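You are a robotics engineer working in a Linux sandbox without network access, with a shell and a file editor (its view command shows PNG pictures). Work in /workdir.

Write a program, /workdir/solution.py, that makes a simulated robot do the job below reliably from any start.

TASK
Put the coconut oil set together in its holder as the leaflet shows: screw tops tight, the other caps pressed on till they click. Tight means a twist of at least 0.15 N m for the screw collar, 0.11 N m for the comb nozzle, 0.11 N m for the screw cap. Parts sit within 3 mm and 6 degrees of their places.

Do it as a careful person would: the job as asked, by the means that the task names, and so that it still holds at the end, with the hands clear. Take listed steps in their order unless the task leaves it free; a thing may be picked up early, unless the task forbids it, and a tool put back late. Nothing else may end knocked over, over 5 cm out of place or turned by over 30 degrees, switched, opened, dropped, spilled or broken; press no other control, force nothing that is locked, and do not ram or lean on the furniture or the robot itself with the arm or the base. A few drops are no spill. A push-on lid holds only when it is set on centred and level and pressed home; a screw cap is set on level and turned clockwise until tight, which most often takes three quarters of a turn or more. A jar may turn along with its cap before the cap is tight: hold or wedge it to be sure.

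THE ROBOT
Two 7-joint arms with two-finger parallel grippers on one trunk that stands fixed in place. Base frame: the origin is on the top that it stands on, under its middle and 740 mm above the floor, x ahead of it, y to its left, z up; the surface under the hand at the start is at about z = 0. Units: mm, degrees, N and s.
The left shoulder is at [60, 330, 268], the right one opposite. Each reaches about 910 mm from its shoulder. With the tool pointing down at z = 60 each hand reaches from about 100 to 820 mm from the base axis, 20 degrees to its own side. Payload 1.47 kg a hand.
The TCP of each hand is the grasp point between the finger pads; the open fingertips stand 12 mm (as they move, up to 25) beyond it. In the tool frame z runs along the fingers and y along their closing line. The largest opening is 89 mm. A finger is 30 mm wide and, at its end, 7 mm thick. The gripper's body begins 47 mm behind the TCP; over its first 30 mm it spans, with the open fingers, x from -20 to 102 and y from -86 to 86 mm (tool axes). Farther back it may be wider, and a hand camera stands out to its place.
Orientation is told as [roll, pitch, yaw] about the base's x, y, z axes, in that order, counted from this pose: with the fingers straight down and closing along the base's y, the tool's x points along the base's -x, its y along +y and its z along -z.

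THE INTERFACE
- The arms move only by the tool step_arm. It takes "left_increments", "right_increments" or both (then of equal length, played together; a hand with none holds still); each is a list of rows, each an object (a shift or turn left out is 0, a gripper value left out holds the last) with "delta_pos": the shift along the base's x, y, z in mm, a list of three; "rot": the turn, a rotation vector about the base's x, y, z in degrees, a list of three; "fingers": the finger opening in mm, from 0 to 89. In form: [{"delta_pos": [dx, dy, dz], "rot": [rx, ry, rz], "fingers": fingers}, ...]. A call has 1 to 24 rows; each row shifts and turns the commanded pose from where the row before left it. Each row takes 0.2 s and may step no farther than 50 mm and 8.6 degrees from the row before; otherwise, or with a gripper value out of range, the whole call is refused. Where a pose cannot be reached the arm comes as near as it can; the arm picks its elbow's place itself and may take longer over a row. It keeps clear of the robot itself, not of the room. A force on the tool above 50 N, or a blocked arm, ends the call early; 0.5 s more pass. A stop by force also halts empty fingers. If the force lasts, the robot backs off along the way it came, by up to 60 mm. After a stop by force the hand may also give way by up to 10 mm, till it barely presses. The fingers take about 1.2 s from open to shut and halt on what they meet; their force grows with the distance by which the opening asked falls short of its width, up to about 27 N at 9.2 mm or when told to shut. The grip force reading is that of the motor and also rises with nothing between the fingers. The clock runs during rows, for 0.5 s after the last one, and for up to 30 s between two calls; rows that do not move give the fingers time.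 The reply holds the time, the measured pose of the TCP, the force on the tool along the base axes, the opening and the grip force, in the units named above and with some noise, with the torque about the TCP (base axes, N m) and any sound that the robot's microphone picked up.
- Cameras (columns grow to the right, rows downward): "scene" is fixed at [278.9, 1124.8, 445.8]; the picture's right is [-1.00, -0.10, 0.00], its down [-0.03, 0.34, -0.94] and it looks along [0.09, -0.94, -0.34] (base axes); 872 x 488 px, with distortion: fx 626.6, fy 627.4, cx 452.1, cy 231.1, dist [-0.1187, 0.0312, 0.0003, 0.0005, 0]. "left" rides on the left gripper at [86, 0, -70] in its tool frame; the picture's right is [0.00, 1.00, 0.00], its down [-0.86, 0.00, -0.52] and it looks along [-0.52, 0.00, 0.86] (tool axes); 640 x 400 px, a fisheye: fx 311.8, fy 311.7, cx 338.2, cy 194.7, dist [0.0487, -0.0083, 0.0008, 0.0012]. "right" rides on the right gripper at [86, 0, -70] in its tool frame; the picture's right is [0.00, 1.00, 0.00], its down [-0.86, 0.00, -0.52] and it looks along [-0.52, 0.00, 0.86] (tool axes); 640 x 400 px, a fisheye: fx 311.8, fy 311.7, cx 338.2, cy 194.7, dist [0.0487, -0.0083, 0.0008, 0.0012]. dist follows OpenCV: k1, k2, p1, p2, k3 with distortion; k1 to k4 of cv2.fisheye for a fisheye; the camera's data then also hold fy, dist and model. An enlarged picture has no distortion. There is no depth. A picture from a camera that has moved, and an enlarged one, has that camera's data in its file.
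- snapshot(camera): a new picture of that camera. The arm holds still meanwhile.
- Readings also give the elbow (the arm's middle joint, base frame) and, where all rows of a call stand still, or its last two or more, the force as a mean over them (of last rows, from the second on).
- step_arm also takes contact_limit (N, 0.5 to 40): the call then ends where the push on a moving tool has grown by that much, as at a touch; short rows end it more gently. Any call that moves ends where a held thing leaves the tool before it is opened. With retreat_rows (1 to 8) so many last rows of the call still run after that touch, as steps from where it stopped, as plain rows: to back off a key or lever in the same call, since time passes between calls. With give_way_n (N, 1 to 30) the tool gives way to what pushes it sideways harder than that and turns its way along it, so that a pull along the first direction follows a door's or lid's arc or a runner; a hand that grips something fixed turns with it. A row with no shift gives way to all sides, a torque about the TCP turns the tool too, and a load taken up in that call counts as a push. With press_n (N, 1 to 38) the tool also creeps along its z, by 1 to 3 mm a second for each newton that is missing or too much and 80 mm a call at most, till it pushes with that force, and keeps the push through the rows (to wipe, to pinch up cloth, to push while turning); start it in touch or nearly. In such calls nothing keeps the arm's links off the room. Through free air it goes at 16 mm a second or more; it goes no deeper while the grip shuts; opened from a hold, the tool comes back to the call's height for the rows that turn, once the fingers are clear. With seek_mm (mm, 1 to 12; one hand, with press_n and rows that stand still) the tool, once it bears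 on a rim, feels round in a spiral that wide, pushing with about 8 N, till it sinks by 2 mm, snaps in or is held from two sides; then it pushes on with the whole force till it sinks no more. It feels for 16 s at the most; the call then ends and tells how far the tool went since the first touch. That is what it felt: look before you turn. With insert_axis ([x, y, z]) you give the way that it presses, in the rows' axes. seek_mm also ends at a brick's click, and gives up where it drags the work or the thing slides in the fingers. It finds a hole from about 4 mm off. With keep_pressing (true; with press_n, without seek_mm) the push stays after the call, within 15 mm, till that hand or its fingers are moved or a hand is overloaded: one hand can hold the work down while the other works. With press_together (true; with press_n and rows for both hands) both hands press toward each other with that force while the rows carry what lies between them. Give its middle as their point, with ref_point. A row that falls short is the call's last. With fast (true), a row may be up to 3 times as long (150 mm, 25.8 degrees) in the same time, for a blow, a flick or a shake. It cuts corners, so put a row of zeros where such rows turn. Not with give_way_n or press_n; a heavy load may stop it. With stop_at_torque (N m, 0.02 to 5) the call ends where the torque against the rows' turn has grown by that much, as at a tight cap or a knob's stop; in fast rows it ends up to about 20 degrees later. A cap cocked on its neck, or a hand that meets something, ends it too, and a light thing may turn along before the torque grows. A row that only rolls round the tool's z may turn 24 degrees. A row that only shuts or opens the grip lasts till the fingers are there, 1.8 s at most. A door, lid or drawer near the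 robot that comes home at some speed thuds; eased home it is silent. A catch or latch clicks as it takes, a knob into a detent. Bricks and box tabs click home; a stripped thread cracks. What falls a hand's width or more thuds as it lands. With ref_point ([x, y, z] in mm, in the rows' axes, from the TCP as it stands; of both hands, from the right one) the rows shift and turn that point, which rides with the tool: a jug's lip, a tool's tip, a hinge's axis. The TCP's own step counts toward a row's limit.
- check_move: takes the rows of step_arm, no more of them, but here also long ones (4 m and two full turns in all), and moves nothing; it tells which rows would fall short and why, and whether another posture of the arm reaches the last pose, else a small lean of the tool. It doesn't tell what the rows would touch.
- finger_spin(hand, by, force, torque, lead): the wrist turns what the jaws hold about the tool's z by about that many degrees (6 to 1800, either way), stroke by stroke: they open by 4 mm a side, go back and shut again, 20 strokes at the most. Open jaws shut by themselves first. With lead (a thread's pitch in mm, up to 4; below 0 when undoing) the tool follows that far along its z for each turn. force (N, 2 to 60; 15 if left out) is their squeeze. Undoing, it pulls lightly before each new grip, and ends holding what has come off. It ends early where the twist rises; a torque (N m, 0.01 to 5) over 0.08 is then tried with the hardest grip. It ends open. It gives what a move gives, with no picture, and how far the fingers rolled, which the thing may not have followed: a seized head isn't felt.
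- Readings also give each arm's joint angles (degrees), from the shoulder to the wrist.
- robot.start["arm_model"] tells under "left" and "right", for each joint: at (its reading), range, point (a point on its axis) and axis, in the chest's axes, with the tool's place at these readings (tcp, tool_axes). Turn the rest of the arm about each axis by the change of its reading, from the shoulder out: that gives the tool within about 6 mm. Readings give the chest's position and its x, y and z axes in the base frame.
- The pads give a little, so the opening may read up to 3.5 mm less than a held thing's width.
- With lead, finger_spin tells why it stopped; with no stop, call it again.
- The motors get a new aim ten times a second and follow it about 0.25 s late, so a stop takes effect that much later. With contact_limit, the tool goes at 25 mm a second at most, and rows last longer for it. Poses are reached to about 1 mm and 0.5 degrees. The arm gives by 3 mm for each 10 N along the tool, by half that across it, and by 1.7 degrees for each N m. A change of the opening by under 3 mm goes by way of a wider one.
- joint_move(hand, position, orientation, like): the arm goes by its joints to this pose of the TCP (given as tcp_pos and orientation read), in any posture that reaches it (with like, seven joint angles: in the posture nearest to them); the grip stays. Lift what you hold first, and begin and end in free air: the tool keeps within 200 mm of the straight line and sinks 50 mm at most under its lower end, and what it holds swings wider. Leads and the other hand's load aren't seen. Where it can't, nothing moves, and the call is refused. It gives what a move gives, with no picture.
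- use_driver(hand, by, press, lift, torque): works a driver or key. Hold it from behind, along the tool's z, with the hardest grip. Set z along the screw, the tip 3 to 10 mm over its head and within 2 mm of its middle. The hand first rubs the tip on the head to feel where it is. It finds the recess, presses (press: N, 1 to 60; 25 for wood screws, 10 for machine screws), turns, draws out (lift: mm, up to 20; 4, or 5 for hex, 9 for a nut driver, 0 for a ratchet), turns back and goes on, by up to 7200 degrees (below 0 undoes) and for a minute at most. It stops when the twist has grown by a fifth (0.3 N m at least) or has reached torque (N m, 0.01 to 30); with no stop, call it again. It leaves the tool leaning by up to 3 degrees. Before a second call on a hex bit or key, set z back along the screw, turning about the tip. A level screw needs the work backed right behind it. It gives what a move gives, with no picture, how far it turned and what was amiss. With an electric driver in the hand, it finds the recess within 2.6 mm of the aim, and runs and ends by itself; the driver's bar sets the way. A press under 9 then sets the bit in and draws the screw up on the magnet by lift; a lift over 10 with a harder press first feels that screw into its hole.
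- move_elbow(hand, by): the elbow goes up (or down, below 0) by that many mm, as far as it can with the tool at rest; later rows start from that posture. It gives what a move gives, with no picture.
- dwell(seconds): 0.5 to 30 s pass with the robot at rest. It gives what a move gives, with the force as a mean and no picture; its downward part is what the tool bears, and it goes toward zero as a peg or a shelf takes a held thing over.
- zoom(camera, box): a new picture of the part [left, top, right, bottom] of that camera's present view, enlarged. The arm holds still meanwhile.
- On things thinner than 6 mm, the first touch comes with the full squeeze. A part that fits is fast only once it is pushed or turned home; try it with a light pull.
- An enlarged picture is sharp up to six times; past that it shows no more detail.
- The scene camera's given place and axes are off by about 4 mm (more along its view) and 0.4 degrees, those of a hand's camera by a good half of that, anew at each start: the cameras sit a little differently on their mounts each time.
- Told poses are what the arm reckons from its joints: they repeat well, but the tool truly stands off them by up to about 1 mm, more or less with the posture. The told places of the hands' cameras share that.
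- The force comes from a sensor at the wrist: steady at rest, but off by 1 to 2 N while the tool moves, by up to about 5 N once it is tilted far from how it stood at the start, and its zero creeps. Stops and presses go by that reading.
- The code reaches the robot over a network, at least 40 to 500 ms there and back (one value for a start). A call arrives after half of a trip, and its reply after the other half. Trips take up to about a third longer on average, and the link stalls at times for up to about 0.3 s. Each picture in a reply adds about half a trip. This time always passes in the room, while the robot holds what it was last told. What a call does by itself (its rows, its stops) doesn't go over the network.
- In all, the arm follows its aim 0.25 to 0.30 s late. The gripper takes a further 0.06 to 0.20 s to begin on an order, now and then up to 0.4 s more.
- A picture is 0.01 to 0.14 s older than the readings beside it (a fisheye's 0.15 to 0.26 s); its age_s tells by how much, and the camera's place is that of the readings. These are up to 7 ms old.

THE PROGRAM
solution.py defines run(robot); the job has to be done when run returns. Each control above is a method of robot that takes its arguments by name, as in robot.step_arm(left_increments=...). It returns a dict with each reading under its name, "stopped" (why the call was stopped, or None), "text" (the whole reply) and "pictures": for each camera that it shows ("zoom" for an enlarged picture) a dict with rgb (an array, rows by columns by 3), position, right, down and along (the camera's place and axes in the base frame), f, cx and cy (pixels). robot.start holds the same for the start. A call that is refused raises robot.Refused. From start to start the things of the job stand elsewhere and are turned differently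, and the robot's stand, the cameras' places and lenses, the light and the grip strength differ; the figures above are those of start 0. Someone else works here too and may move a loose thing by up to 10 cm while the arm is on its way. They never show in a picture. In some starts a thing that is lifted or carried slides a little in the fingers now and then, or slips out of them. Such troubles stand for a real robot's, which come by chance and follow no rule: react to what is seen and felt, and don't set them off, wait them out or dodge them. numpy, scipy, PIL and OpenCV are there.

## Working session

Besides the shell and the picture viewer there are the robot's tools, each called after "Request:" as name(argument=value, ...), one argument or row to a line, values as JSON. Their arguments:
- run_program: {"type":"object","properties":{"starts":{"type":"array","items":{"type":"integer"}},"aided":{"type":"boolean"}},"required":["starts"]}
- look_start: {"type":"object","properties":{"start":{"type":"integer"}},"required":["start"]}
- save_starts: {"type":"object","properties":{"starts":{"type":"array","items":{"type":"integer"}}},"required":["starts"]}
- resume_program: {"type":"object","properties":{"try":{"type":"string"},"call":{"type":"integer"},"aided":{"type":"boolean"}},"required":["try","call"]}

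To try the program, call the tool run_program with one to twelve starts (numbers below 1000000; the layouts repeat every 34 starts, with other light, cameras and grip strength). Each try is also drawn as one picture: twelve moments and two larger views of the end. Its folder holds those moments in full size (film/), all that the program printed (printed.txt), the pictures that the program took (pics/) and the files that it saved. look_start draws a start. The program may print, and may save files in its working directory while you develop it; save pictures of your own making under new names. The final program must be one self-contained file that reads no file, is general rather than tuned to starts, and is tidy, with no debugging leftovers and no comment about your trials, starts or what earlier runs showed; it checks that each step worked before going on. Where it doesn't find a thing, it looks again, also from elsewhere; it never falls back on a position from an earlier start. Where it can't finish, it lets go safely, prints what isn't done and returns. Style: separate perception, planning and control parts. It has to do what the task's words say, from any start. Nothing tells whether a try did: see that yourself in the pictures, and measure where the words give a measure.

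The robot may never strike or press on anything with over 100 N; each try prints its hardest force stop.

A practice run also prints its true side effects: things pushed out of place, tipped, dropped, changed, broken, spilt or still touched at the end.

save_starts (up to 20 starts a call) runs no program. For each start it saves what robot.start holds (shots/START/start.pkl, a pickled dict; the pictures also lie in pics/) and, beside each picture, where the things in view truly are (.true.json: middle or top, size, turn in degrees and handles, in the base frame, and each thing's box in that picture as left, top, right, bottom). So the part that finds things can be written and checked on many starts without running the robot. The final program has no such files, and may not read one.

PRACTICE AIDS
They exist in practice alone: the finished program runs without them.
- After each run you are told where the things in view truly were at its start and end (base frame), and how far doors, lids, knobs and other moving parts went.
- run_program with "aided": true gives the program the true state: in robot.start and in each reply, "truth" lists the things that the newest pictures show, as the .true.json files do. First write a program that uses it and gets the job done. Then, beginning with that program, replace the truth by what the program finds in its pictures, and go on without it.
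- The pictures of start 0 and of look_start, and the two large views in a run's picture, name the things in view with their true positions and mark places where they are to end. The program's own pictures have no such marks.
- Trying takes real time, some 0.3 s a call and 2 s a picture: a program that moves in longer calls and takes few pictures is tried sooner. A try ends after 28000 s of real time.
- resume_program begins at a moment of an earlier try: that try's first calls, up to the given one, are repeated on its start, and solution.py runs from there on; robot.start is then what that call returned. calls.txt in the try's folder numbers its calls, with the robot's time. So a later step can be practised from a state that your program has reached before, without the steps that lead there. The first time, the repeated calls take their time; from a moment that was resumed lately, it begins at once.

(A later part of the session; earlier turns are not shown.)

```bash
cd /workdir; cat src/66_scout.py; cat src/56_views.py
```

```text
LEAST_SCORE = 0.15
RIVAL_SHARE = 0.6
REACH = 800.0
PERCHES = {"holder": [(x, y, 32) for x in range(-105, 106, 42) for y in (-22, 22)],
           "block": [(x, 0, 66) for x in (-34, 0, 34)]}


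class Guess(NamedTuple):
    """Where a thing may be, and whether it would be "standing", "fallen" or "seated" there."""

    score: float
    pose: Pose
    state: str


class Scout:
    """Finds things: picks out candidates in wide views, and goes to where close-ups can bear them out."""

    def __init__(self, crew):
        self.crew, self.world = crew, crew.world
        self.viewpoints = None

    def find_leaflet(self, views):
        """The leaflet is large enough to be told from wide views alone; it faces the robot."""
        guesses = [self.world.places["leaflet"]] if "leaflet" in self.world.places else [
            pose for score, pose in Survey(self.world.table, views).candidates("leaflet", [])
            if score > 0.3 and pose.R[:, 1] @ pose.p > 0]
        if guesses:
            fitter = Fitter(SHAPES["leaflet"], [(view.picture, []) for view in views])
            self.world.places["leaflet"] = fitter.find(guesses[0], (16, 16, 0, 0, 0, 5), 4, keep=2).pose
            for view in views:
                view.picture.forget_edges()

    def search(self, names, views=(), near=None, fallen=False, rounds=10):
        """Looks for these things, first round the point `near`, till all are found or the views run out."""
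        crew, table = self.crew, self.world.table
        survey = Survey(table, list(views) + [crew.view("scene")])
        refuted = {name: [] for name in names}
        self.viewpoints = self.viewpoints or list_viewpoints(crew.planner)
        viewpoints, hands = list(self.viewpoints), [hand for hand in HANDS if crew.arms[hand].pose.p[2] > 100]
        for done in range(rounds):
            for hand in hands:
                if not crew.eyes[hand].calibrated and abs(crew.arms[hand].opening - HALF_OPEN) < 3:
                    crew.eyes[hand].calibrate()
            survey.views += [crew.view(hand) for hand in hands]
            if "leaflet" not in self.world.places:
                self.find_leaflet(survey.views)
            doubtful = [spot for name in names if name not in self.world.places
                        for spot in self._examine(name, self._guesses(name, survey, fallen, done >= 3), refuted[name])]
            if all(name in self.world.places for name in names):
                break
            hands = self._go_and_see(viewpoints, self._wanted(survey, doubtful, near))
            if not hands:
                break

    def _guesses(self, name, survey, fallen, thorough):
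        """Where a thing may be. The pump stands in the block; a fallen part may be on its seat or on a thing too."""
        places, fallen = self.world.places, fallen and name in PARTS
        guesses = [Guess(0.5, self.world.lost[name], "standing")] if name in self.world.lost.keys() - PARTS else []
        if name != "pump" or fallen:
            candidates = survey.candidates(name, outlines_of(self.world.covers()))
            least = LEAST_SCORE if name in PARTS or thorough else max(RIVAL_SHARE * candidates[0][0], LEAST_SCORE)
            guesses += [Guess(score, pose, "fallen" if fallen else "standing")
                        for score, pose in candidates if score > least]
        if name == "pump" and "block" in places:
            guesses += [Guess(0.25, places["block"] @ hole, "standing") for hole in BLOCK_HOLES]
        if fallen and PARTS[name].onto in places:
            guesses.append(Guess(0.1 + 0.2 * thorough, self.world.seat(name), "seated"))
        if fallen and thorough:
            guesses += [Guess(0.1, places[thing] @ Pose(spot), "fallen")
                        for thing in PERCHES if thing in places for spot in PERCHES[thing]]
        return guesses

    def _examine(self, name, guesses, refuted):
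        """Takes close-ups of the guesses; returns the scores and spots of those that call for a better view."""
        doubtful = []
        for score, guess, state in guesses:
            if sum(np.linalg.norm(guess.p - spot) < 20 for spot, _ in refuted) >= (3 if is_raised(guess.p) else 2):
                continue
            margin = SHAPES[name].height / 2 if state == "fallen" else 0
            view = self._close_up(guess.p, guess @ SHAPES[name].corners, margin, refuted)
            pose = view and view.identify(name, guess, self.world.covers(), state)
            if pose:
                self.world.move(name, pose)
                return []
            doubtful.append((score, guess.p))
        return doubtful

    def _close_up(self, spot, corners, margin, refuted):
        """A close-up from the hand that sees the spot best, unless it has been looked at from there before."""
        table, known = self.world.table, [] if is_raised(spot) else self.world.covers()
        probes = corners[::max(1, len(corners) // 40)]

        def quality(hand):
            camera = self.crew.eyes[hand].camera()
            eye = camera.pose.p
            shadow = table.shadow(eye, self.crew.outlines(hand), spot[2] + 8)
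            behind_robot = ndimage.binary_dilation(shadow, iterations=3)
            seen_before = any(np.linalg.norm(spot - at) < 20 and np.linalg.norm(eye - old) < 50 for at, old in refuted)
            if behind_robot[table.cell(spot)] or hidden_by(known, probes, eye).mean() > 0.45 or seen_before:
                return 0.0
            return np.percentile(sharpness(camera, probes), 25)

        best, hand = max((quality(hand), hand) for hand in HANDS)
        if best < SHARP_ENOUGH:
            return None
        view = self.crew.eyes[hand].look(corners, 22 + margin)
        refuted.append((spot, view.picture.pose.p))
        return view

    def _wanted(self, survey, doubtful, near):
        """A coarse map of where another view would help."""
        table, known = self.world.table, outlines_of(self.world.covers())
        cells = table.cells[::COARSE, ::COARSE]
        seen = sum(weight for _, weight in survey.weights(8, known))[::COARSE, ::COARSE]
        reach = np.min([np.linalg.norm((cells - arm.chain.shoulder)[..., :2], axis=2)
                        for arm in self.crew.arms.values()], 0)
        wanted = np.exp(-seen / 0.2) * np.clip((REACH - reach) / 150, 0, 1) * np.clip(table.margin(cells) / 150, 0, 1)
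        if near is not None:
            wanted *= 0.1 + 3 * np.exp(-(np.linalg.norm((cells - near)[..., :2], axis=2) / 150) ** 2)
        for score, spot in doubtful:
            radius = 90 if is_raised(spot) else 1.1 * COARSE * CELL
            round_it = np.linalg.norm((cells - spot)[..., :2], axis=2) < radius
            wanted += 100 * score * round_it / max(round_it.sum(), 1)
        return wanted

    def _go_and_see(self, viewpoints, wanted):
        """Moves a hand to the best of the viewpoints left; returns a list of the hands that have moved."""
        crew, known = self.crew, outlines_of(self.world.covers())
        for _ in range(4):
            index = best_viewpoint(viewpoints, self.world.table, wanted, lambda v: crew.eyes[v.hand].camera(v.tool),
                                   lambda v: crew.outlines(v.hand, v.q) + known)
            if index is None:
                break
            viewpoint = viewpoints.pop(index)
            if crew.load and crew.load.hand == viewpoint.hand:
                continue
            try:
                crew.travel(viewpoint.hand, viewpoint.q)
                return [viewpoint.hand]
            except Trouble as trouble:
                print(trouble)
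        return []


COARSE = 6
SHARP_ENOUGH = 0.55


class Viewpoint(NamedTuple):
    hand: str
    q: np.ndarray
    tool: Pose


def list_viewpoints(planner):
    """Postures from which a hand's camera looks down on the table or across it."""
    viewpoints = []
    for hand, chain in planner.chains.items():
        body = planner.body(hand, HALF_OPEN, travelling=True)
        tools = [Pose.tool((chain.shoulder + reach * level(a)) * [1, 1, 0] + UP * z, a + roll, lean)
                 for a in range(-150, 151, 25) for reach in (270, 410, 550) for roll in (0, -90, 90)
                 for z, lean in ((330, 25), (250, -5))]
        viewpoints += [Viewpoint(hand, q[0], tools[i]) for score, gap, i, q in body.follow([[tool] for tool in tools])
                       if gap > 30 and score > 15 and q[0, 0] < INWARD_LIMIT + 10]
    return viewpoints


def best_viewpoint(viewpoints, table, wanted, camera_at, outlines_at):
    """The index of the viewpoint that shows the most of what is wanted (a map of the table), or None."""
    cells = table.cells[::COARSE, ::COARSE] + UP * 8

    def gains(viewpoint):
        return wanted * np.clip(sharpness(camera_at(viewpoint), cells) / (1.2 * SHARP_ENOUGH), 0, 1) ** 4

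    def value(i):
        hidden = table.shadow(camera_at(viewpoints[i]).pose.p, outlines_at(viewpoints[i]), 8, COARSE)
        return gains(viewpoints[i])[~ndimage.binary_dilation(hidden)].sum()

    best, best_value = None, 0.5
    bounds = [gains(viewpoint).sum() for viewpoint in viewpoints]
    for i in np.argsort(bounds)[::-1][:80]:
        if bounds[i] < 1.15 * best_value:
            break
        best_value, best = max((best_value, best), (value(i), i), key=lambda pair: pair[0])
    return best
```

```bash
cd /workdir; cat tools/fake.py; cat tools/exp.py
```

```text
from chk1 import *
class Fake:
    class Refused(Exception): pass
    def __init__(s,n):
        s.start=start(n); s.st=dict(s.start); chest=Pose(s.st["chest position"],np.transpose(s.st["chest axes"])); s.ch={h:Chain(s.st['arm_model'][h],chest) for h in HANDS}; s.moves=0
    def set(s,h,q):
        s.st=dict(s.st); p,o=s.ch[h].pose(q).reading(); s.st.update({h+'_joint angles':list(q),h+'_tcp_pos':p,h+'_orientation':o,'stopped':None}); return s.st
    def joint_move(s,hand,position,orientation,like): s.moves+=1; return s.set(hand,like)
    def step_arm(s,**k):
        for h in HANDS:
            for r in k.get(h+'_increments',[]):
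                q=np.array(s.st[h+'_joint angles']); P=s.ch[h].pose(q)
                q=s.ch[h].solve(P.p+r.get('delta_pos',0),turn(r.get('rot',(0,0,0)))@P.R,q)[0][0]; s.set(h,q)
                if 'fingers' in r: s.st[h+'_opening']=r['fingers']
        return s.st
def crew_for(n):
    R=Fake(n); C=Crew(R); W=C.world
    for m,t in things(n).items(): W.places[m]=tpose(t)
    W.places['nozzle']=W.places['nozzle']@Pose([-3.5,0,0]); W.places['block']=W.places['pump']@BLOCK_HOLES[0].inverse()
    C.wake(); return R,C
if __name__=='__main__':
  for s in map(int,sys.argv[1:]):
    t0=time.time(); R,C=crew_for(s); W,P=C.world,C.planner; out=[]
    def go(m,tag):
        t=time.time(); k=R.moves
        try: C.travel(m.hand,m.postures); r=''
        except Trouble as e: r='!!'; C.link.state=R.set(m.hand,m.postures[0])
        t=time.time()-t
        if r or t>3 or R.moves-k>6: out.append(f'{tag}{m.hand[0]}{r}:{R.moves-k}/{t:.0f}s')
    for n in PARTS:
        for k in range(3):
            if n not in W.places: break
            L=P.leg(n)
            if not L: out.append(n+' NOLEG'); break
            h=L.pick.hand; C.arms[h].fingers(PARTS[n].width+14); go(L.pick,n+'-pick-'); grip=L.pick.goal.inverse()@W.places.pop(n); C.load=Load(h,n,grip); C.arms[h].fingers(PARTS[n].width)
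            m=P.fit(h,n,grip) if L.spot is None else P.set_down(h,n,grip,[L.spot])
            if not m: out.append(n+' NOFIT'); C.load=None; break
            go(m,n+'-put-'); C.load=None; W.places[n]=m.goal@grip
            if L.spot is None: break
        W.places[n]=W.seat(n)
    print(s,*out,f'moves {R.moves} {time.time()-t0:.0f}s',flush=True)
def run(robot):
    job = Job(robot); job.look_round(); log('FOUND', {n: p.p.round() for n, p in job.world.places.items()})
    for k in range(6):
        try:
            job._advance_cap = True
            job._find('cap')
            leg = job._needed('cap', job.planner.next_leg('cap')); log('LEG', leg.name, leg.pick.hand, leg.pick.goal.p, leg.pick.goal.lean, leg.pick.goal.yaw, leg.score, leg.spot)
            job.skills.take(leg.name, leg.pick)
            print('took', leg.name)
            job.skills.set_down(job.planner.free_spots(leg.pick.goal.p, leg.pick.hand)[:5])
            if leg.name == 'cap': break
        except Trouble as t:
            print(t); job.crew.check_load()
        except DeadEnd as t:
            print(t); break
```

```bash
cd /workdir; cat src/20_robot.py | sed -n 1,220p; grep -n "class Table" -A90 src/*.py | cut -d- -f3- | head -150
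```

```text
# ======================================================================================
# The robot's own shape and kinematics
# ======================================================================================

HANDS = ("left", "right")
FULL_OPENING = 89.0
HALF_OPEN = 50.0
EMPTY = 2.0
PALM = -48.0
FINGER_HALF_WIDTH = 15.0
SELF_GAP = 12.0
COLUMN_GAP = 19.0
STAND_GAP = 5.0
JOINT_STIFFNESS = np.array([550, 1200, 1000, 800, 500, 800, 500]) * 1000.0
TOOL_SOFTNESS = np.array([0.15, 0.15, 0.3])


def fingertip(opening):
    """How far the fingertips stand beyond the TCP; they swing on 55 mm links."""
    return float(np.sqrt(55.0 ** 2 - (opening / 2 - 9.0) ** 2) - 30.0)


@functools.lru_cache(maxsize=None)
def hand_balls(opening):
    """Balls (x, y, z, radius) that fill the gripper, in the tool frame."""
    tip, half = fingertip(opening), opening / 2
    pivot = np.array([half + 14, tip - 46])
    knuckle = np.array([np.interp(opening, [0, 40, 60, 89], [44, 62, 69, 78]),
                        np.interp(opening, [0, 40, 60, 89], [-42, -50, -57, -69])])
    balls = []
    for side in (-1, 1):
        balls += [(x, side * (half + 3.5), tip - z, 3.5) for x in (-12, -6, 0, 6, 12) for z in (3.5, 9)]
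        balls += [(x, side * (half + 7.5), tip - z, 7.5) for x in (-9, 0, 9) for z in (17, 27, 37, 46)]
        balls += [(0, side * y, z, 10) for y, z in np.linspace(pivot, knuckle, 4)[1:]]
        balls += [(0, side * (knuckle[0] + 45) / 2, (knuckle[1] - 85) / 2, 10)]
        balls += [(x, side * y, PALM - 10, 10) for x in (-14, 14) for y in (8, 25, 42)]
        balls += [(0, side * 26, -80, 28), (0, side * 20, -105, 34), (0, side * 13, -132, 38)]
        balls += [(-43, side * 7, z, 18) for z in (-96, -112)] + [(0, side * 44, -172, 14)]
    balls += [(0, 0, z, 40) for z in (-160, -190, -220, -250)] + [(93, 0, -85, 19)]
    balls += [(x, 0, z, 8) for x, z in np.linspace((42, -125), (78, -100), 4)]
    return np.array(balls, float)


def stand_solids(shoulders):
    """The mast between the arms and the arms' fixed columns."""
    mast = Pose((0, 10, 0))
    solids = [Cylinder(mast, 52, 0, 52, STAND_GAP), Cylinder(mast, 40, 0, 80, STAND_GAP),
              Box(mast.shifted([-20, 0, 76]), (194, 66, 26), STAND_GAP),
              Cylinder(mast.shifted([-80, 0, 0]), 38, 76, 114, STAND_GAP),
              Capsule((-12, 10, 98), (-230, 10, 990), 20, SELF_GAP)]
    for x, y, _ in shoulders:
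        foot = Pose((x, y, 0))
        solids += [Cylinder(foot, 49, 0, 230, STAND_GAP), Cylinder(foot, 64, 0, 12, STAND_GAP),
                   Box(foot.shifted([-75, 0, 5]), (64, 56, 38), STAND_GAP)]
    return solids


class Chain:
    """One arm's kinematics; joint angles come in batches, one posture a row."""

    def __init__(self, model, chest):
        self.at = np.array(model["at"], float)
        self.low, self.high = np.array(model["range"], float).T
        self.points = chest @ model["point"]
        self.axes = unit(model["axis"]) @ chest.R.T
        self.tool = chest @ Pose(model["tcp"], Rotation.from_matrix(np.transpose(model["tool_axes"])).as_matrix())
        self.skews = np.array([np.cross(np.eye(3), axis) for axis in self.axes])
        self.shoulder = self.points[0]
        self.sense = float(np.sign(self.axes[0, 2]))

    def forward(self, q):
        """The tool's positions and axes, and a point on and the axis of every joint."""
        angles = np.radians(np.atleast_2d(q) - self.at)[..., None, None]
        R, t = np.tile(np.eye(3), (len(angles), 1, 1)), np.zeros((len(angles), 3))
        points, axes = [], []
        for i, skew in enumerate(self.skews):
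            points.append(R @ self.points[i] + t)
            axes.append(R @ self.axes[i])
            R = R @ (np.eye(3) + np.sin(angles[:, i]) * skew + (1 - np.cos(angles[:, i])) * (skew @ skew))
            t = points[-1] - R @ self.points[i]
        return R @ self.tool.p + t, R @ self.tool.R, np.stack(points, 1), np.stack(axes, 1)

    def pose(self, q):
        p, R = self.forward(q)[:2]
        return Pose(p[0], R[0])

    def solve(self, p, R, seeds, rounds=25):
        """The postures nearest to the seeds that bring the tool to p and R, and which do."""
        q = np.array(np.atleast_2d(seeds), float)
        for done in range(rounds + 1):
            at, axes_now, points, axes = self.forward(q)
            miss = np.c_[(p - at) / 300, Rotation.from_matrix(R @ axes_now.transpose(0, 2, 1)).as_rotvec()]
            reached = np.linalg.norm(miss, axis=1) < 1e-3
            if done == rounds or reached.all():
                return q, reached
            J = np.concatenate([np.cross(axes, at[:, None] - points) / 300, axes], 2)
            step = np.degrees(J @ np.linalg.solve(J.transpose(0, 2, 1) @ J + 2e-4 * np.eye(6), miss[..., None]))[..., 0]
            q = np.clip(q + step * np.minimum(1, 20 / (np.abs(step).max(1, keepdims=True) + 1e-9)),
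                        self.low + 4, self.high - 4)

    def give(self, q, force):
        """How far a force on the tool shifts (mm) and turns (degrees) it."""
        at, R, points, axes = (v[0] for v in self.forward(q))
        levers = np.cross(axes, at - points)
        bends = levers @ force / JOINT_STIFFNESS
        return bends @ levers + R @ (force @ R * TOOL_SOFTNESS), np.degrees(bends @ axes)

    def seed(self, pose, swing=0.0):
        """A first guess with the elbow up, or swung to one side."""
        wrist = pose.p - 247 * pose.R[:, 2] - self.shoulder
        azimuth = heading(wrist)
        outward, rise = np.hypot(*wrist[:2]) - 76, wrist[2]
        span = np.clip(np.hypot(outward, rise), 150, 640)
        lean = 90 - np.degrees(np.arctan2(rise, outward) + np.arccos((298 ** 2 + span ** 2 - 351 ** 2) / (596 * span)))
        bend = 180 - np.degrees(np.arccos((298 ** 2 + 351 ** 2 - span ** 2) / (596 * 351)))
        q = np.array([0, lean - 10, 0, min(bend + 23, 176), 0, 167 - lean - bend, 0], float)
        facing = heading(np.cross(pose.R[:, 1], -UP))
        q[[0, 2, 6]] = self.sense * np.array([wrap(azimuth + swing), -swing, -wrap(facing - azimuth)])
        return np.clip(q, self.low + 4, self.high - 4)

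    def links(self, q):
        """The tool's positions and axes, and the links as capsules (ends, ends, radii), shoulder first."""
        p, R, points, axes = self.forward(q)
        shoulder, elbow, wrist = points[:, 0], points[:, 3], points[:, 4]
        side, hinge, nod = self.sense * axes[:, 1], self.sense * axes[:, 3], axes[:, 5]
        upper, fore = unit(points[:, 2] - shoulder), axes[:, 4]
        fore = fore * np.sign(((wrist - elbow) * fore).sum(1, keepdims=True))
        corners = [shoulder - 16 * side, shoulder + 65 * side, shoulder + 65 * side + 110 * upper,
                   shoulder + 110 * upper, shoulder + 200 * upper - 15 * hinge, elbow + 8 * hinge,
                   elbow - 80 * hinge, wrist - 270 * fore - 10 * hinge, wrist - 130 * fore, wrist - 28 * nod,
                   wrist + 28 * nod, p - 247 * R[:, :, 2]]
        radii = np.array([52, 52, 50, 48, 48, 48, 50, 44, 44, 43, 41], float)
        corners = np.stack(corners, 1)
        return p, R, (corners[:, :-1], corners[:, 1:], radii)

    def link_solids(self, q):
        starts, ends, radii = self.links(q)[2]
        return [Capsule(a, b, r, SELF_GAP) for a, b, r in zip(starts[0], ends[0], radii)]

    def solids(self, q, opening):
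        """The whole arm in one posture, as an obstacle."""
        tool = self.pose(q)
        wide = max(52.0, opening / 2 + 45)
        hand = [((0, 0, -247), (0, 0, -80), 54), ((40, 0, -125), (93, 0, -85), 20), ((0, 0, -80), (0, 0, 10), 25),
                ((0, 25 - wide, -55), (0, wide - 25, -55), 28)]
        hand += [((0, y, -40), (0, y, 10), 18) for y in (-opening / 2 - 7, opening / 2 + 7)]
        return self.link_solids(q) + [Capsule(tool @ a, tool @ b, r, SELF_GAP) for a, b, r in hand]
src/40_survey.py:20:class Table:
    """The rectangle of the table top, with a grid of cells on it."""

    def __init__(self, views):
        plane = level_grid(np.arange(-800, 1400, 8.0), np.arange(-1300, 1300, 8.0))
        seen = plane[large_parts(sum(view.sample(view.bare_table(), plane) for view in views) > 0, 500)]
        if len(seen) < 2000:
            raise Trouble("the table is not in sight")

        def area(angle):
            return np.prod(np.ptp(np.percentile(seen[::3] @ turn(UP * angle), [0.3, 99.7], 0), axis=0)[:2])

        yaw = min(np.arange(-45, 45, 0.5), key=area)
        low, high = np.percentile(seen @ turn(UP * yaw), [0.05, 99.95], 0)
        self.pose, self.half = Pose.upright(turn(UP * yaw) @ (low + high) / 2, yaw), (high - low)[:2] / 2
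        self.cells = self.pose @ level_grid(*[np.arange(-half, half, CELL) for half in self.half])

    def walls(self):
        """Nothing is known to be free beyond the edges that lie ahead of the robot."""
        edges = [(sign * self.pose.R[:, k], self.half[k]) for k in (0, 1) for sign in (-1, 1)]
        return [Wall(normal, normal @ self.pose.p + half - 20) for normal, half in edges if normal[0] > 0.5]

    def margin(self, points):
        """How far inside the table's edges the points lie."""
        return (self.half - np.abs((self.pose.inverse() @ points)[..., :2])).min(-1)

    def cell(self, point):
        """The index of the cell under a point."""
        index = ((self.pose.inverse() @ point)[:2] + self.half) / CELL
        return tuple(np.clip(index, 0, np.array(self.cells.shape[:2]) - 1).astype(int))

    def shadow(self, eye, outlines, z, stride=1):
        """Which cells, raised to the height z, are hidden from the eye by solids with these outlines."""
        mask = np.zeros(self.cells[::stride, ::stride].shape[:2], np.uint8)
        for points in outlines:
            points = points[points[:, 2] < eye[2] - 10]
            if len(points) > 2 and points[:, 2].max() > z:
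                cast = eye + (points - eye) * ((eye[2] - z) / (eye[2] - np.maximum(points[:, 2:], z)))
                index = ((self.pose.inverse() @ cast)[:, :2] + self.half) / (CELL * stride)
                cv2.fillConvexPoly(mask, cv2.convexHull(np.round(index[:, ::-1]).astype(np.int32)), 1)
        return mask > 0


def sharpness(picture, points):
    """Pixels to the millimetre at these points; 0 where they are not in the picture."""
    sight = points - picture.pose.p
    distance = np.linalg.norm(sight, axis=-1)
    ahead = sight @ picture.pose.R[:, 2] > distance * np.cos(np.radians(WIDEST_ANGLE))
    return picture.focus[0] / distance * (ahead & picture.inside(picture.project(points), 3))


class View:
    """A wide picture with its colours taken relative to the table's, and the outlines of the robot at that time."""

    def __init__(self, picture, tint, robot=(), trust=1.0):
        self.picture, self.robot, self.trust = picture, robot, trust
        self.tints = (tints(picture.rgb) - tint).astype(np.float16)
        self.layers = {}

    def sample(self, image, points):
        return cv2.remap(image, self.picture.project(points).astype(np.float32), None, cv2.INTER_LINEAR)

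    def bare_table(self):
        """The large areas of the table's colour."""
        smooth = cv2.blur(self.tints.astype(np.float32), (3, 3))
        mask = cv2.morphologyEx((likeness(smooth, "table") > 0.5).astype(np.uint8), cv2.MORPH_OPEN, np.ones((5, 5)))
        return large_parts(mask, 0.015 * mask.size).astype(np.uint8)

    def layer(self, table, z):
        """The tints seen at the table's cells raised to the height z, and how much each of them counts."""
        if z not in self.layers:
            eye, points = self.picture.pose.p, table.cells + UP * z
            behind = eye + (points - eye) * eye[2] / (eye[2] - z)
            weight = self.trust * sharpness(self.picture, points) ** 2 * np.where(table.margin(behind) > 10, 1, 0.1)
            weight[ndimage.binary_dilation(table.shadow(eye, self.robot, z), iterations=3)] = 0
            self.layers[z] = np.dstack([self.sample(self.tints.astype(np.float32), points), weight]).astype(np.float16)
        layer = self.layers[z].astype(np.float32)
        return layer[..., :3], layer[..., 3]


def disc(radius):
    return lambda x, y: np.hypot(x, y) - radius


def slab(x_half, y_from, y_to):
    return lambda x, y: np.maximum(np.abs(x) - x_half, np.maximum(y_from - y, y - y_to))


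class Template(NamedTuple):
    """A thing's colour, and its cross sections as (height, distance from the section's rim)."""
```

```bash
cd /workdir; cat src/64_crew.py; ls runs/053_start253 runs/053_start253/pics | head -40; cat tools/dbg.py | head -80
```

```text
class Load(NamedTuple):
    """A part in a hand; `grip` is its pose in the tool frame, which is only roughly known once it is not `firm`."""

    hand: str
    name: str
    grip: Pose
    firm: bool = True


class Crew:
    """Both arms, moved so that they keep clear of each other and of the things."""

    def __init__(self, robot):
        self.link = Link(robot)
        self.arms = {hand: Arm(self.link, hand) for hand in HANDS}
        self.eyes = {hand: Eye(self.link, arm) for hand, arm in self.arms.items()}
        self.stand = stand_solids([arm.chain.shoulder for arm in self.arms.values()])
        pictures = {camera: Picture(data) for camera, data in robot.start["pictures"].items()}
        self.scene_tint = table_tint(pictures["scene"].rgb)
        self.first_views = [self.view(camera, picture) for camera, picture in pictures.items()]
        self.world = World(Table(self.first_views))
        self.planner = Planner(self.world, {hand: arm.chain for hand, arm in self.arms.items()})
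        self.load = None

    def outlines(self, camera, q=None):
        """What of the robot may hide the table from a camera, with that camera's arm at q or where it is."""
        solids, outlines = list(self.stand), []
        for hand, arm in self.arms.items():
            if hand == camera:
                posture = arm.q if q is None else q
                solids += arm.chain.link_solids(posture)
                outlines += outlines_of(hand_covers(arm.pose if q is None else arm.chain.pose(q), arm.opening))
            else:
                solids += arm.chain.solids(arm.q, arm.opening)
        return outlines + [solid.outline() for solid in solids]

    def view(self, camera, picture=None):
        """A wide view from one of the cameras."""
        if camera in HANDS:
            return View(picture or self.eyes[camera].glance(), self.eyes[camera].tint, self.outlines(camera))
        picture = picture or Picture(self.link.call("snapshot", camera=camera)["pictures"][camera])
        return View(picture, self.scene_tint, self.outlines(camera), trust=0.3)

    def wake(self):
        """Raises both hands above all that may stand on the table, and half shuts them."""
        for arm in self.arms.values():
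            rows = arm.rows_to(arm.pose.shifted(UP * max(340 - arm.pose.p[2], 0)))
            arm.play(rows + [{"fingers": HALF_OPEN}, {}, {}])

    def solids(self, hand):
        """An arm as it stands, with its load."""
        arm = self.arms[hand]
        solids = arm.chain.solids(arm.q, arm.opening)
        if self.load and self.load.hand == hand:
            balls = load_balls(self.load.name, arm.pose @ self.load.grip)
            solids.append(Capsule(balls[0, :3], balls[-1, :3], balls[0, 3], SELF_GAP))
        return solids

    def check_load(self):
        """Notes it if the load has left the fingers, or has turned between them."""
        if self.load:
            arm, name = self.arms[self.load.hand], self.load.name
            if arm.opening < EMPTY:
                self.world.lose(name, arm.pose @ self.load.grip)
                self.load = None
                arm.fingers(HALF_OPEN)
            elif not grips(name, arm.opening):
                self.load = self.load._replace(firm=False)

    def doubt_load(self):
        """Calls for a new grip on the load, unless it is the pump, which cannot be stood on the table."""
        if self.load and self.load.name != "pump":
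            self.load = self.load._replace(firm=False)

    def _route(self, hand, goal):
        arm, load = self.arms[hand], self.load if self.load and self.load.hand == hand else None
        body = self.planner.body(hand, arm.opening, load=load and load_balls(load.name, load.grip),
                                 others=self.solids(other_hand(hand)), travelling=True)
        stays_upright = load and all(is_upright(tool @ load.grip) for tool in (arm.pose, arm.chain.pose(goal)))
        return Router(body, arm.q, goal, load.grip.R[:, 2] if stays_upright else None).route()

    def _reach(self, hand, goals):
        """Brings an arm to the first of these postures that it finds a way to; tells whether it did."""
        for goal in goals:
            if np.abs(goal - self.arms[hand].q).max() < 1:
                return True
            route = self.planner.room(hand, goal, self.solids(other_hand(hand))) > 0 and self._route(hand, goal)
            if route:
                with contextlib.suppress(Refusal):
                    for q in route:
                        self.arms[hand].joints(q)
                    return True
        return False

    def retire(self, hand):
        """Brings an arm to one of its resting postures."""
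        other = other_hand(hand)
        return self._reach(hand, self.planner.rests_for(other, self.arms[other].q[None], self.arms[hand].q)[:3])

    def travel(self, hand, postures):
        """Brings an arm to the first of these postures, with the other arm out of the way of them all."""
        postures, other = np.atleast_2d(postures), other_hand(hand)
        for stuck in (False, True):
            if stuck:
                self.retire(hand)
            way = np.vstack([postures, np.linspace(self.arms[hand].q, postures[0], 8)])
            if stuck or self.planner.room(hand, way, self.solids(other)) < 35:
                self._reach(other, self.planner.rests_for(hand, postures, self.arms[other].q, way)[:3])
            if self.planner.room(hand, postures, self.solids(other)) > 0 and self._reach(hand, postures[:1]):
                return
        raise Blocked(f"the {hand} arm finds no way")
runs/053_start253:
calls.txt
data.pkl
film
film.png
log.txt
pics
printed.txt
solution.py

runs/053_start253/pics:
000_left.json
000_left.png
000_right.json
000_right.png
000_scene.json
000_scene.png
004_scene.json
004_scene.png
005_zoom.json
005_zoom.png
006_zoom.json
006_zoom.png
007_left.json
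007_left.png
008_right.json
008_right.png
009_zoom.json
009_zoom.png
010_zoom.json
010_zoom.png
011_zoom.json
011_zoom.png
012_zoom.json
012_zoom.png
014_zoom.json
014_zoom.png
019_left.json
019_left.png
020_zoom.json
# ---------------------------------------------------------------- development harness
import pickle as _pk, time as _time, sys as _sys, traceback as _tb, resource as _res
np.set_printoptions(precision=1,suppress=True,linewidth=220)
_log=open('log.txt','w',buffering=1); _print=print
def log(*a): _print(*a,file=_log)
def print(*a): _print(*a); log('PRINT',*a)
_NAMES={'marble bottle holder':'holder','brown square bottle':'brown','white square bottle':'white','blue square bottle':'blue','pump':'pump','screw collar':'collar','pump button':'button','pump hood':'hood','comb nozzle':'nozzle','tip cap':'tip','roller ball insert':'roller','screw cap':'cap','leaflet':'leaflet'}
class _D: n=0; pics=0; truth={}; world=None; crew=None; data=open('data.pkl','wb'); t0=_time.time()
def _stack(skip=2):
    f=_sys._getframe(skip); out=[]
    while f and f.f_code.co_name!='run' and len(out)<9:
        if not f.f_code.co_name.startswith(('<','_w')) and f.f_code.co_name not in('call','play'): out.append(f.f_code.co_name)
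        f=f.f_back
    return '<'.join(out[:3])
def _truth(tr):
    if isinstance(tr,dict): tr=tr.get('things',tr)
    for t in tr:
        if t['name'] in _NAMES:
            n=_NAMES[t['name']]; o=_D.truth.get(n)
            if o and np.linalg.norm(np.subtract(o['centre'],t['centre']))>4 and not(_D.crew and _D.crew.load and _D.crew.load.name==n): log('   TRUTH moved',n,np.array(o['centre']),'->',np.array(t['centre']),t['foot_top_z'],t['yaw'])
            _D.truth[n]=t
def _tp(n):
    t=_D.truth.get(n)
    if not t: return None
    P=Pose.upright([*t['centre'][:2],t['foot_top_z'][0]],t['yaw'])
    return P@Pose([-3.5,0,0]) if n=='nozzle' else P
_call=Link.call
def _wcall(self,name,**k):
    if _D.n==0 and 'truth' in self.robot.start: _truth(self.robot.start['truth'])
    try: r=_call(self,name,**k)
    except Trouble as t: log('REFUSED',name,t,k if name!='step_arm' else ''); raise
    _D.n+=1
    h=k.get('hand') or k.get('camera') or ('left' if 'left_increments' in k else 'right' if 'right_increments' in k else '')
    s=f"{_D.n} {r.get('time',0):.0f}s {name[:5]} {h[:1]} {_stack()}"
    if name in('step_arm','joint_move'):
        s+=f" p{np.array(r[h+'_tcp_pos'])} o{np.array(r[h+'_orientation'])} F{np.array(r.get(h+'_mean force',r[h+'_ft_force']))} Mz {r[h+'_wrist_torque'][2]:.2f} w {r[h+'_opening']}"
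        if name=='joint_move': s+=f" dq {np.abs(np.array(r[h+'_joint angles'])-k['like']).max():.0f}"
        c=_D.crew
        if c and c.load and c.load.hand==h and PARTS[c.load.name].onto in c.world.places:
            m=(c.arms[h].pose@c.load.grip).p-c.world.seat(c.load.name).p
            if np.abs(m).max()<40: s+=f' miss{m}'
    if r.get('heard'): s+=f" HEARD {r['heard']}"
    if r.get('stopped'): s+=' STOP '+r['stopped'][:150]
    if 'truth' in r: _truth(r['truth'])
    for c,d in r.get('pictures',{}).items():
        _D.pics+=1; s+=f' pic{_D.pics}'
        d={k2:v for k2,v in d.items() if k2!='rgb'}; d.update(n=_D.n,tag=_stack(),cam=h,png=cv2.imencode('.png',r['pictures'][c]['rgb'][...,:3],[cv2.IMWRITE_PNG_COMPRESSION,1])[1],state={k2:v for k2,v in self.state.items() if k2 not in('pictures','text','truth','arm_model')},T=dict(_D.truth))
        c=_D.crew
        if c: d.update(P={n:(v.p,v.R) for n,v in c.world.places.items()},mounts={h2:(e.mount.p,e.mount.R) for h2,e in c.eyes.items()},tints={h2:e.tint for h2,e in c.eyes.items()},load=c.load and (c.load.hand,c.load.name,c.load.grip.p,c.load.grip.R))
        _pk.dump(d,_D.data); _D.data.flush()
    log(s); return r
Link.call=_wcall
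_cinit=Crew.__init__
def _wcinit(self,robot): _cinit(self,robot); _D.crew=self
Crew.__init__=_wcinit
def _name(shape): return next((n for n,v in SHAPES.items() if v is shape),'fingers')
def _err(n,pose,axes):
    t=_tp(n)
    if not t: return ''
    return f' true{(pose.p-t.p)@axes}'+(f' {wrap(pose.yaw-t.yaw,YAW_PERIODS.get(n,360)):.1f}' if n in YAW_PERIODS or n in('nozzle','leaflet') else '')
_find=Fitter.find
def _wfind(self,pose,*a,**k):
    f=_find(self,pose,*a,**k); n=_name(self.shape); st=_stack()
    if 'identify' not in st: log(f'   fit {n} {st} sup {f.support:.2f}/{f.count} d{(f.pose.p-pose.p)@self.axes} r{turn_vector(f.pose.R@pose.R.T)@self.axes}'+_err(n,f.pose,self.axes))
    return f
Fitter.find=_wfind
_bears=CloseUp.bears_out
def _wbears(self,n,fit,covers):
    r=_bears(self,n,fit,covers); log(f'   bears {n} {_stack()} {r} sup {fit.support:.2f}/{fit.count} col {self.colour_share(n,fit.pose,covers):.2f} tilt {fit.pose.tilt:.0f} at{fit.pose.p}'+_err(n,fit.pose,np.eye(3))); return r
CloseUp.bears_out=_wbears
_cand=Survey.candidates
def _wcand(self,n,*a,**k):
    r=_cand(self,n,*a,**k); t=_tp(n if n!='block' else 'pump')
    log(f'   cand {n}',*[f'{s:.2f}'+(f'({np.linalg.norm((P.p-t.p)[:2]):.0f})' if t else str(P.p[:2].round())) for s,P in r]); return r
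Survey.candidates=_wcand
def _wrap_run(run):
    def wrapped(robot):
        try: run(robot)
        except Exception: log(_tb.format_exc()); _print(_tb.format_exc()[-600:])
        log('END calls',_D.n,'pics',_D.pics,'cpu',round(_time.process_time()),'real',round(_time.time()-_D.t0),'MB',_res.getrusage(0).ru_maxrss//1024)
```

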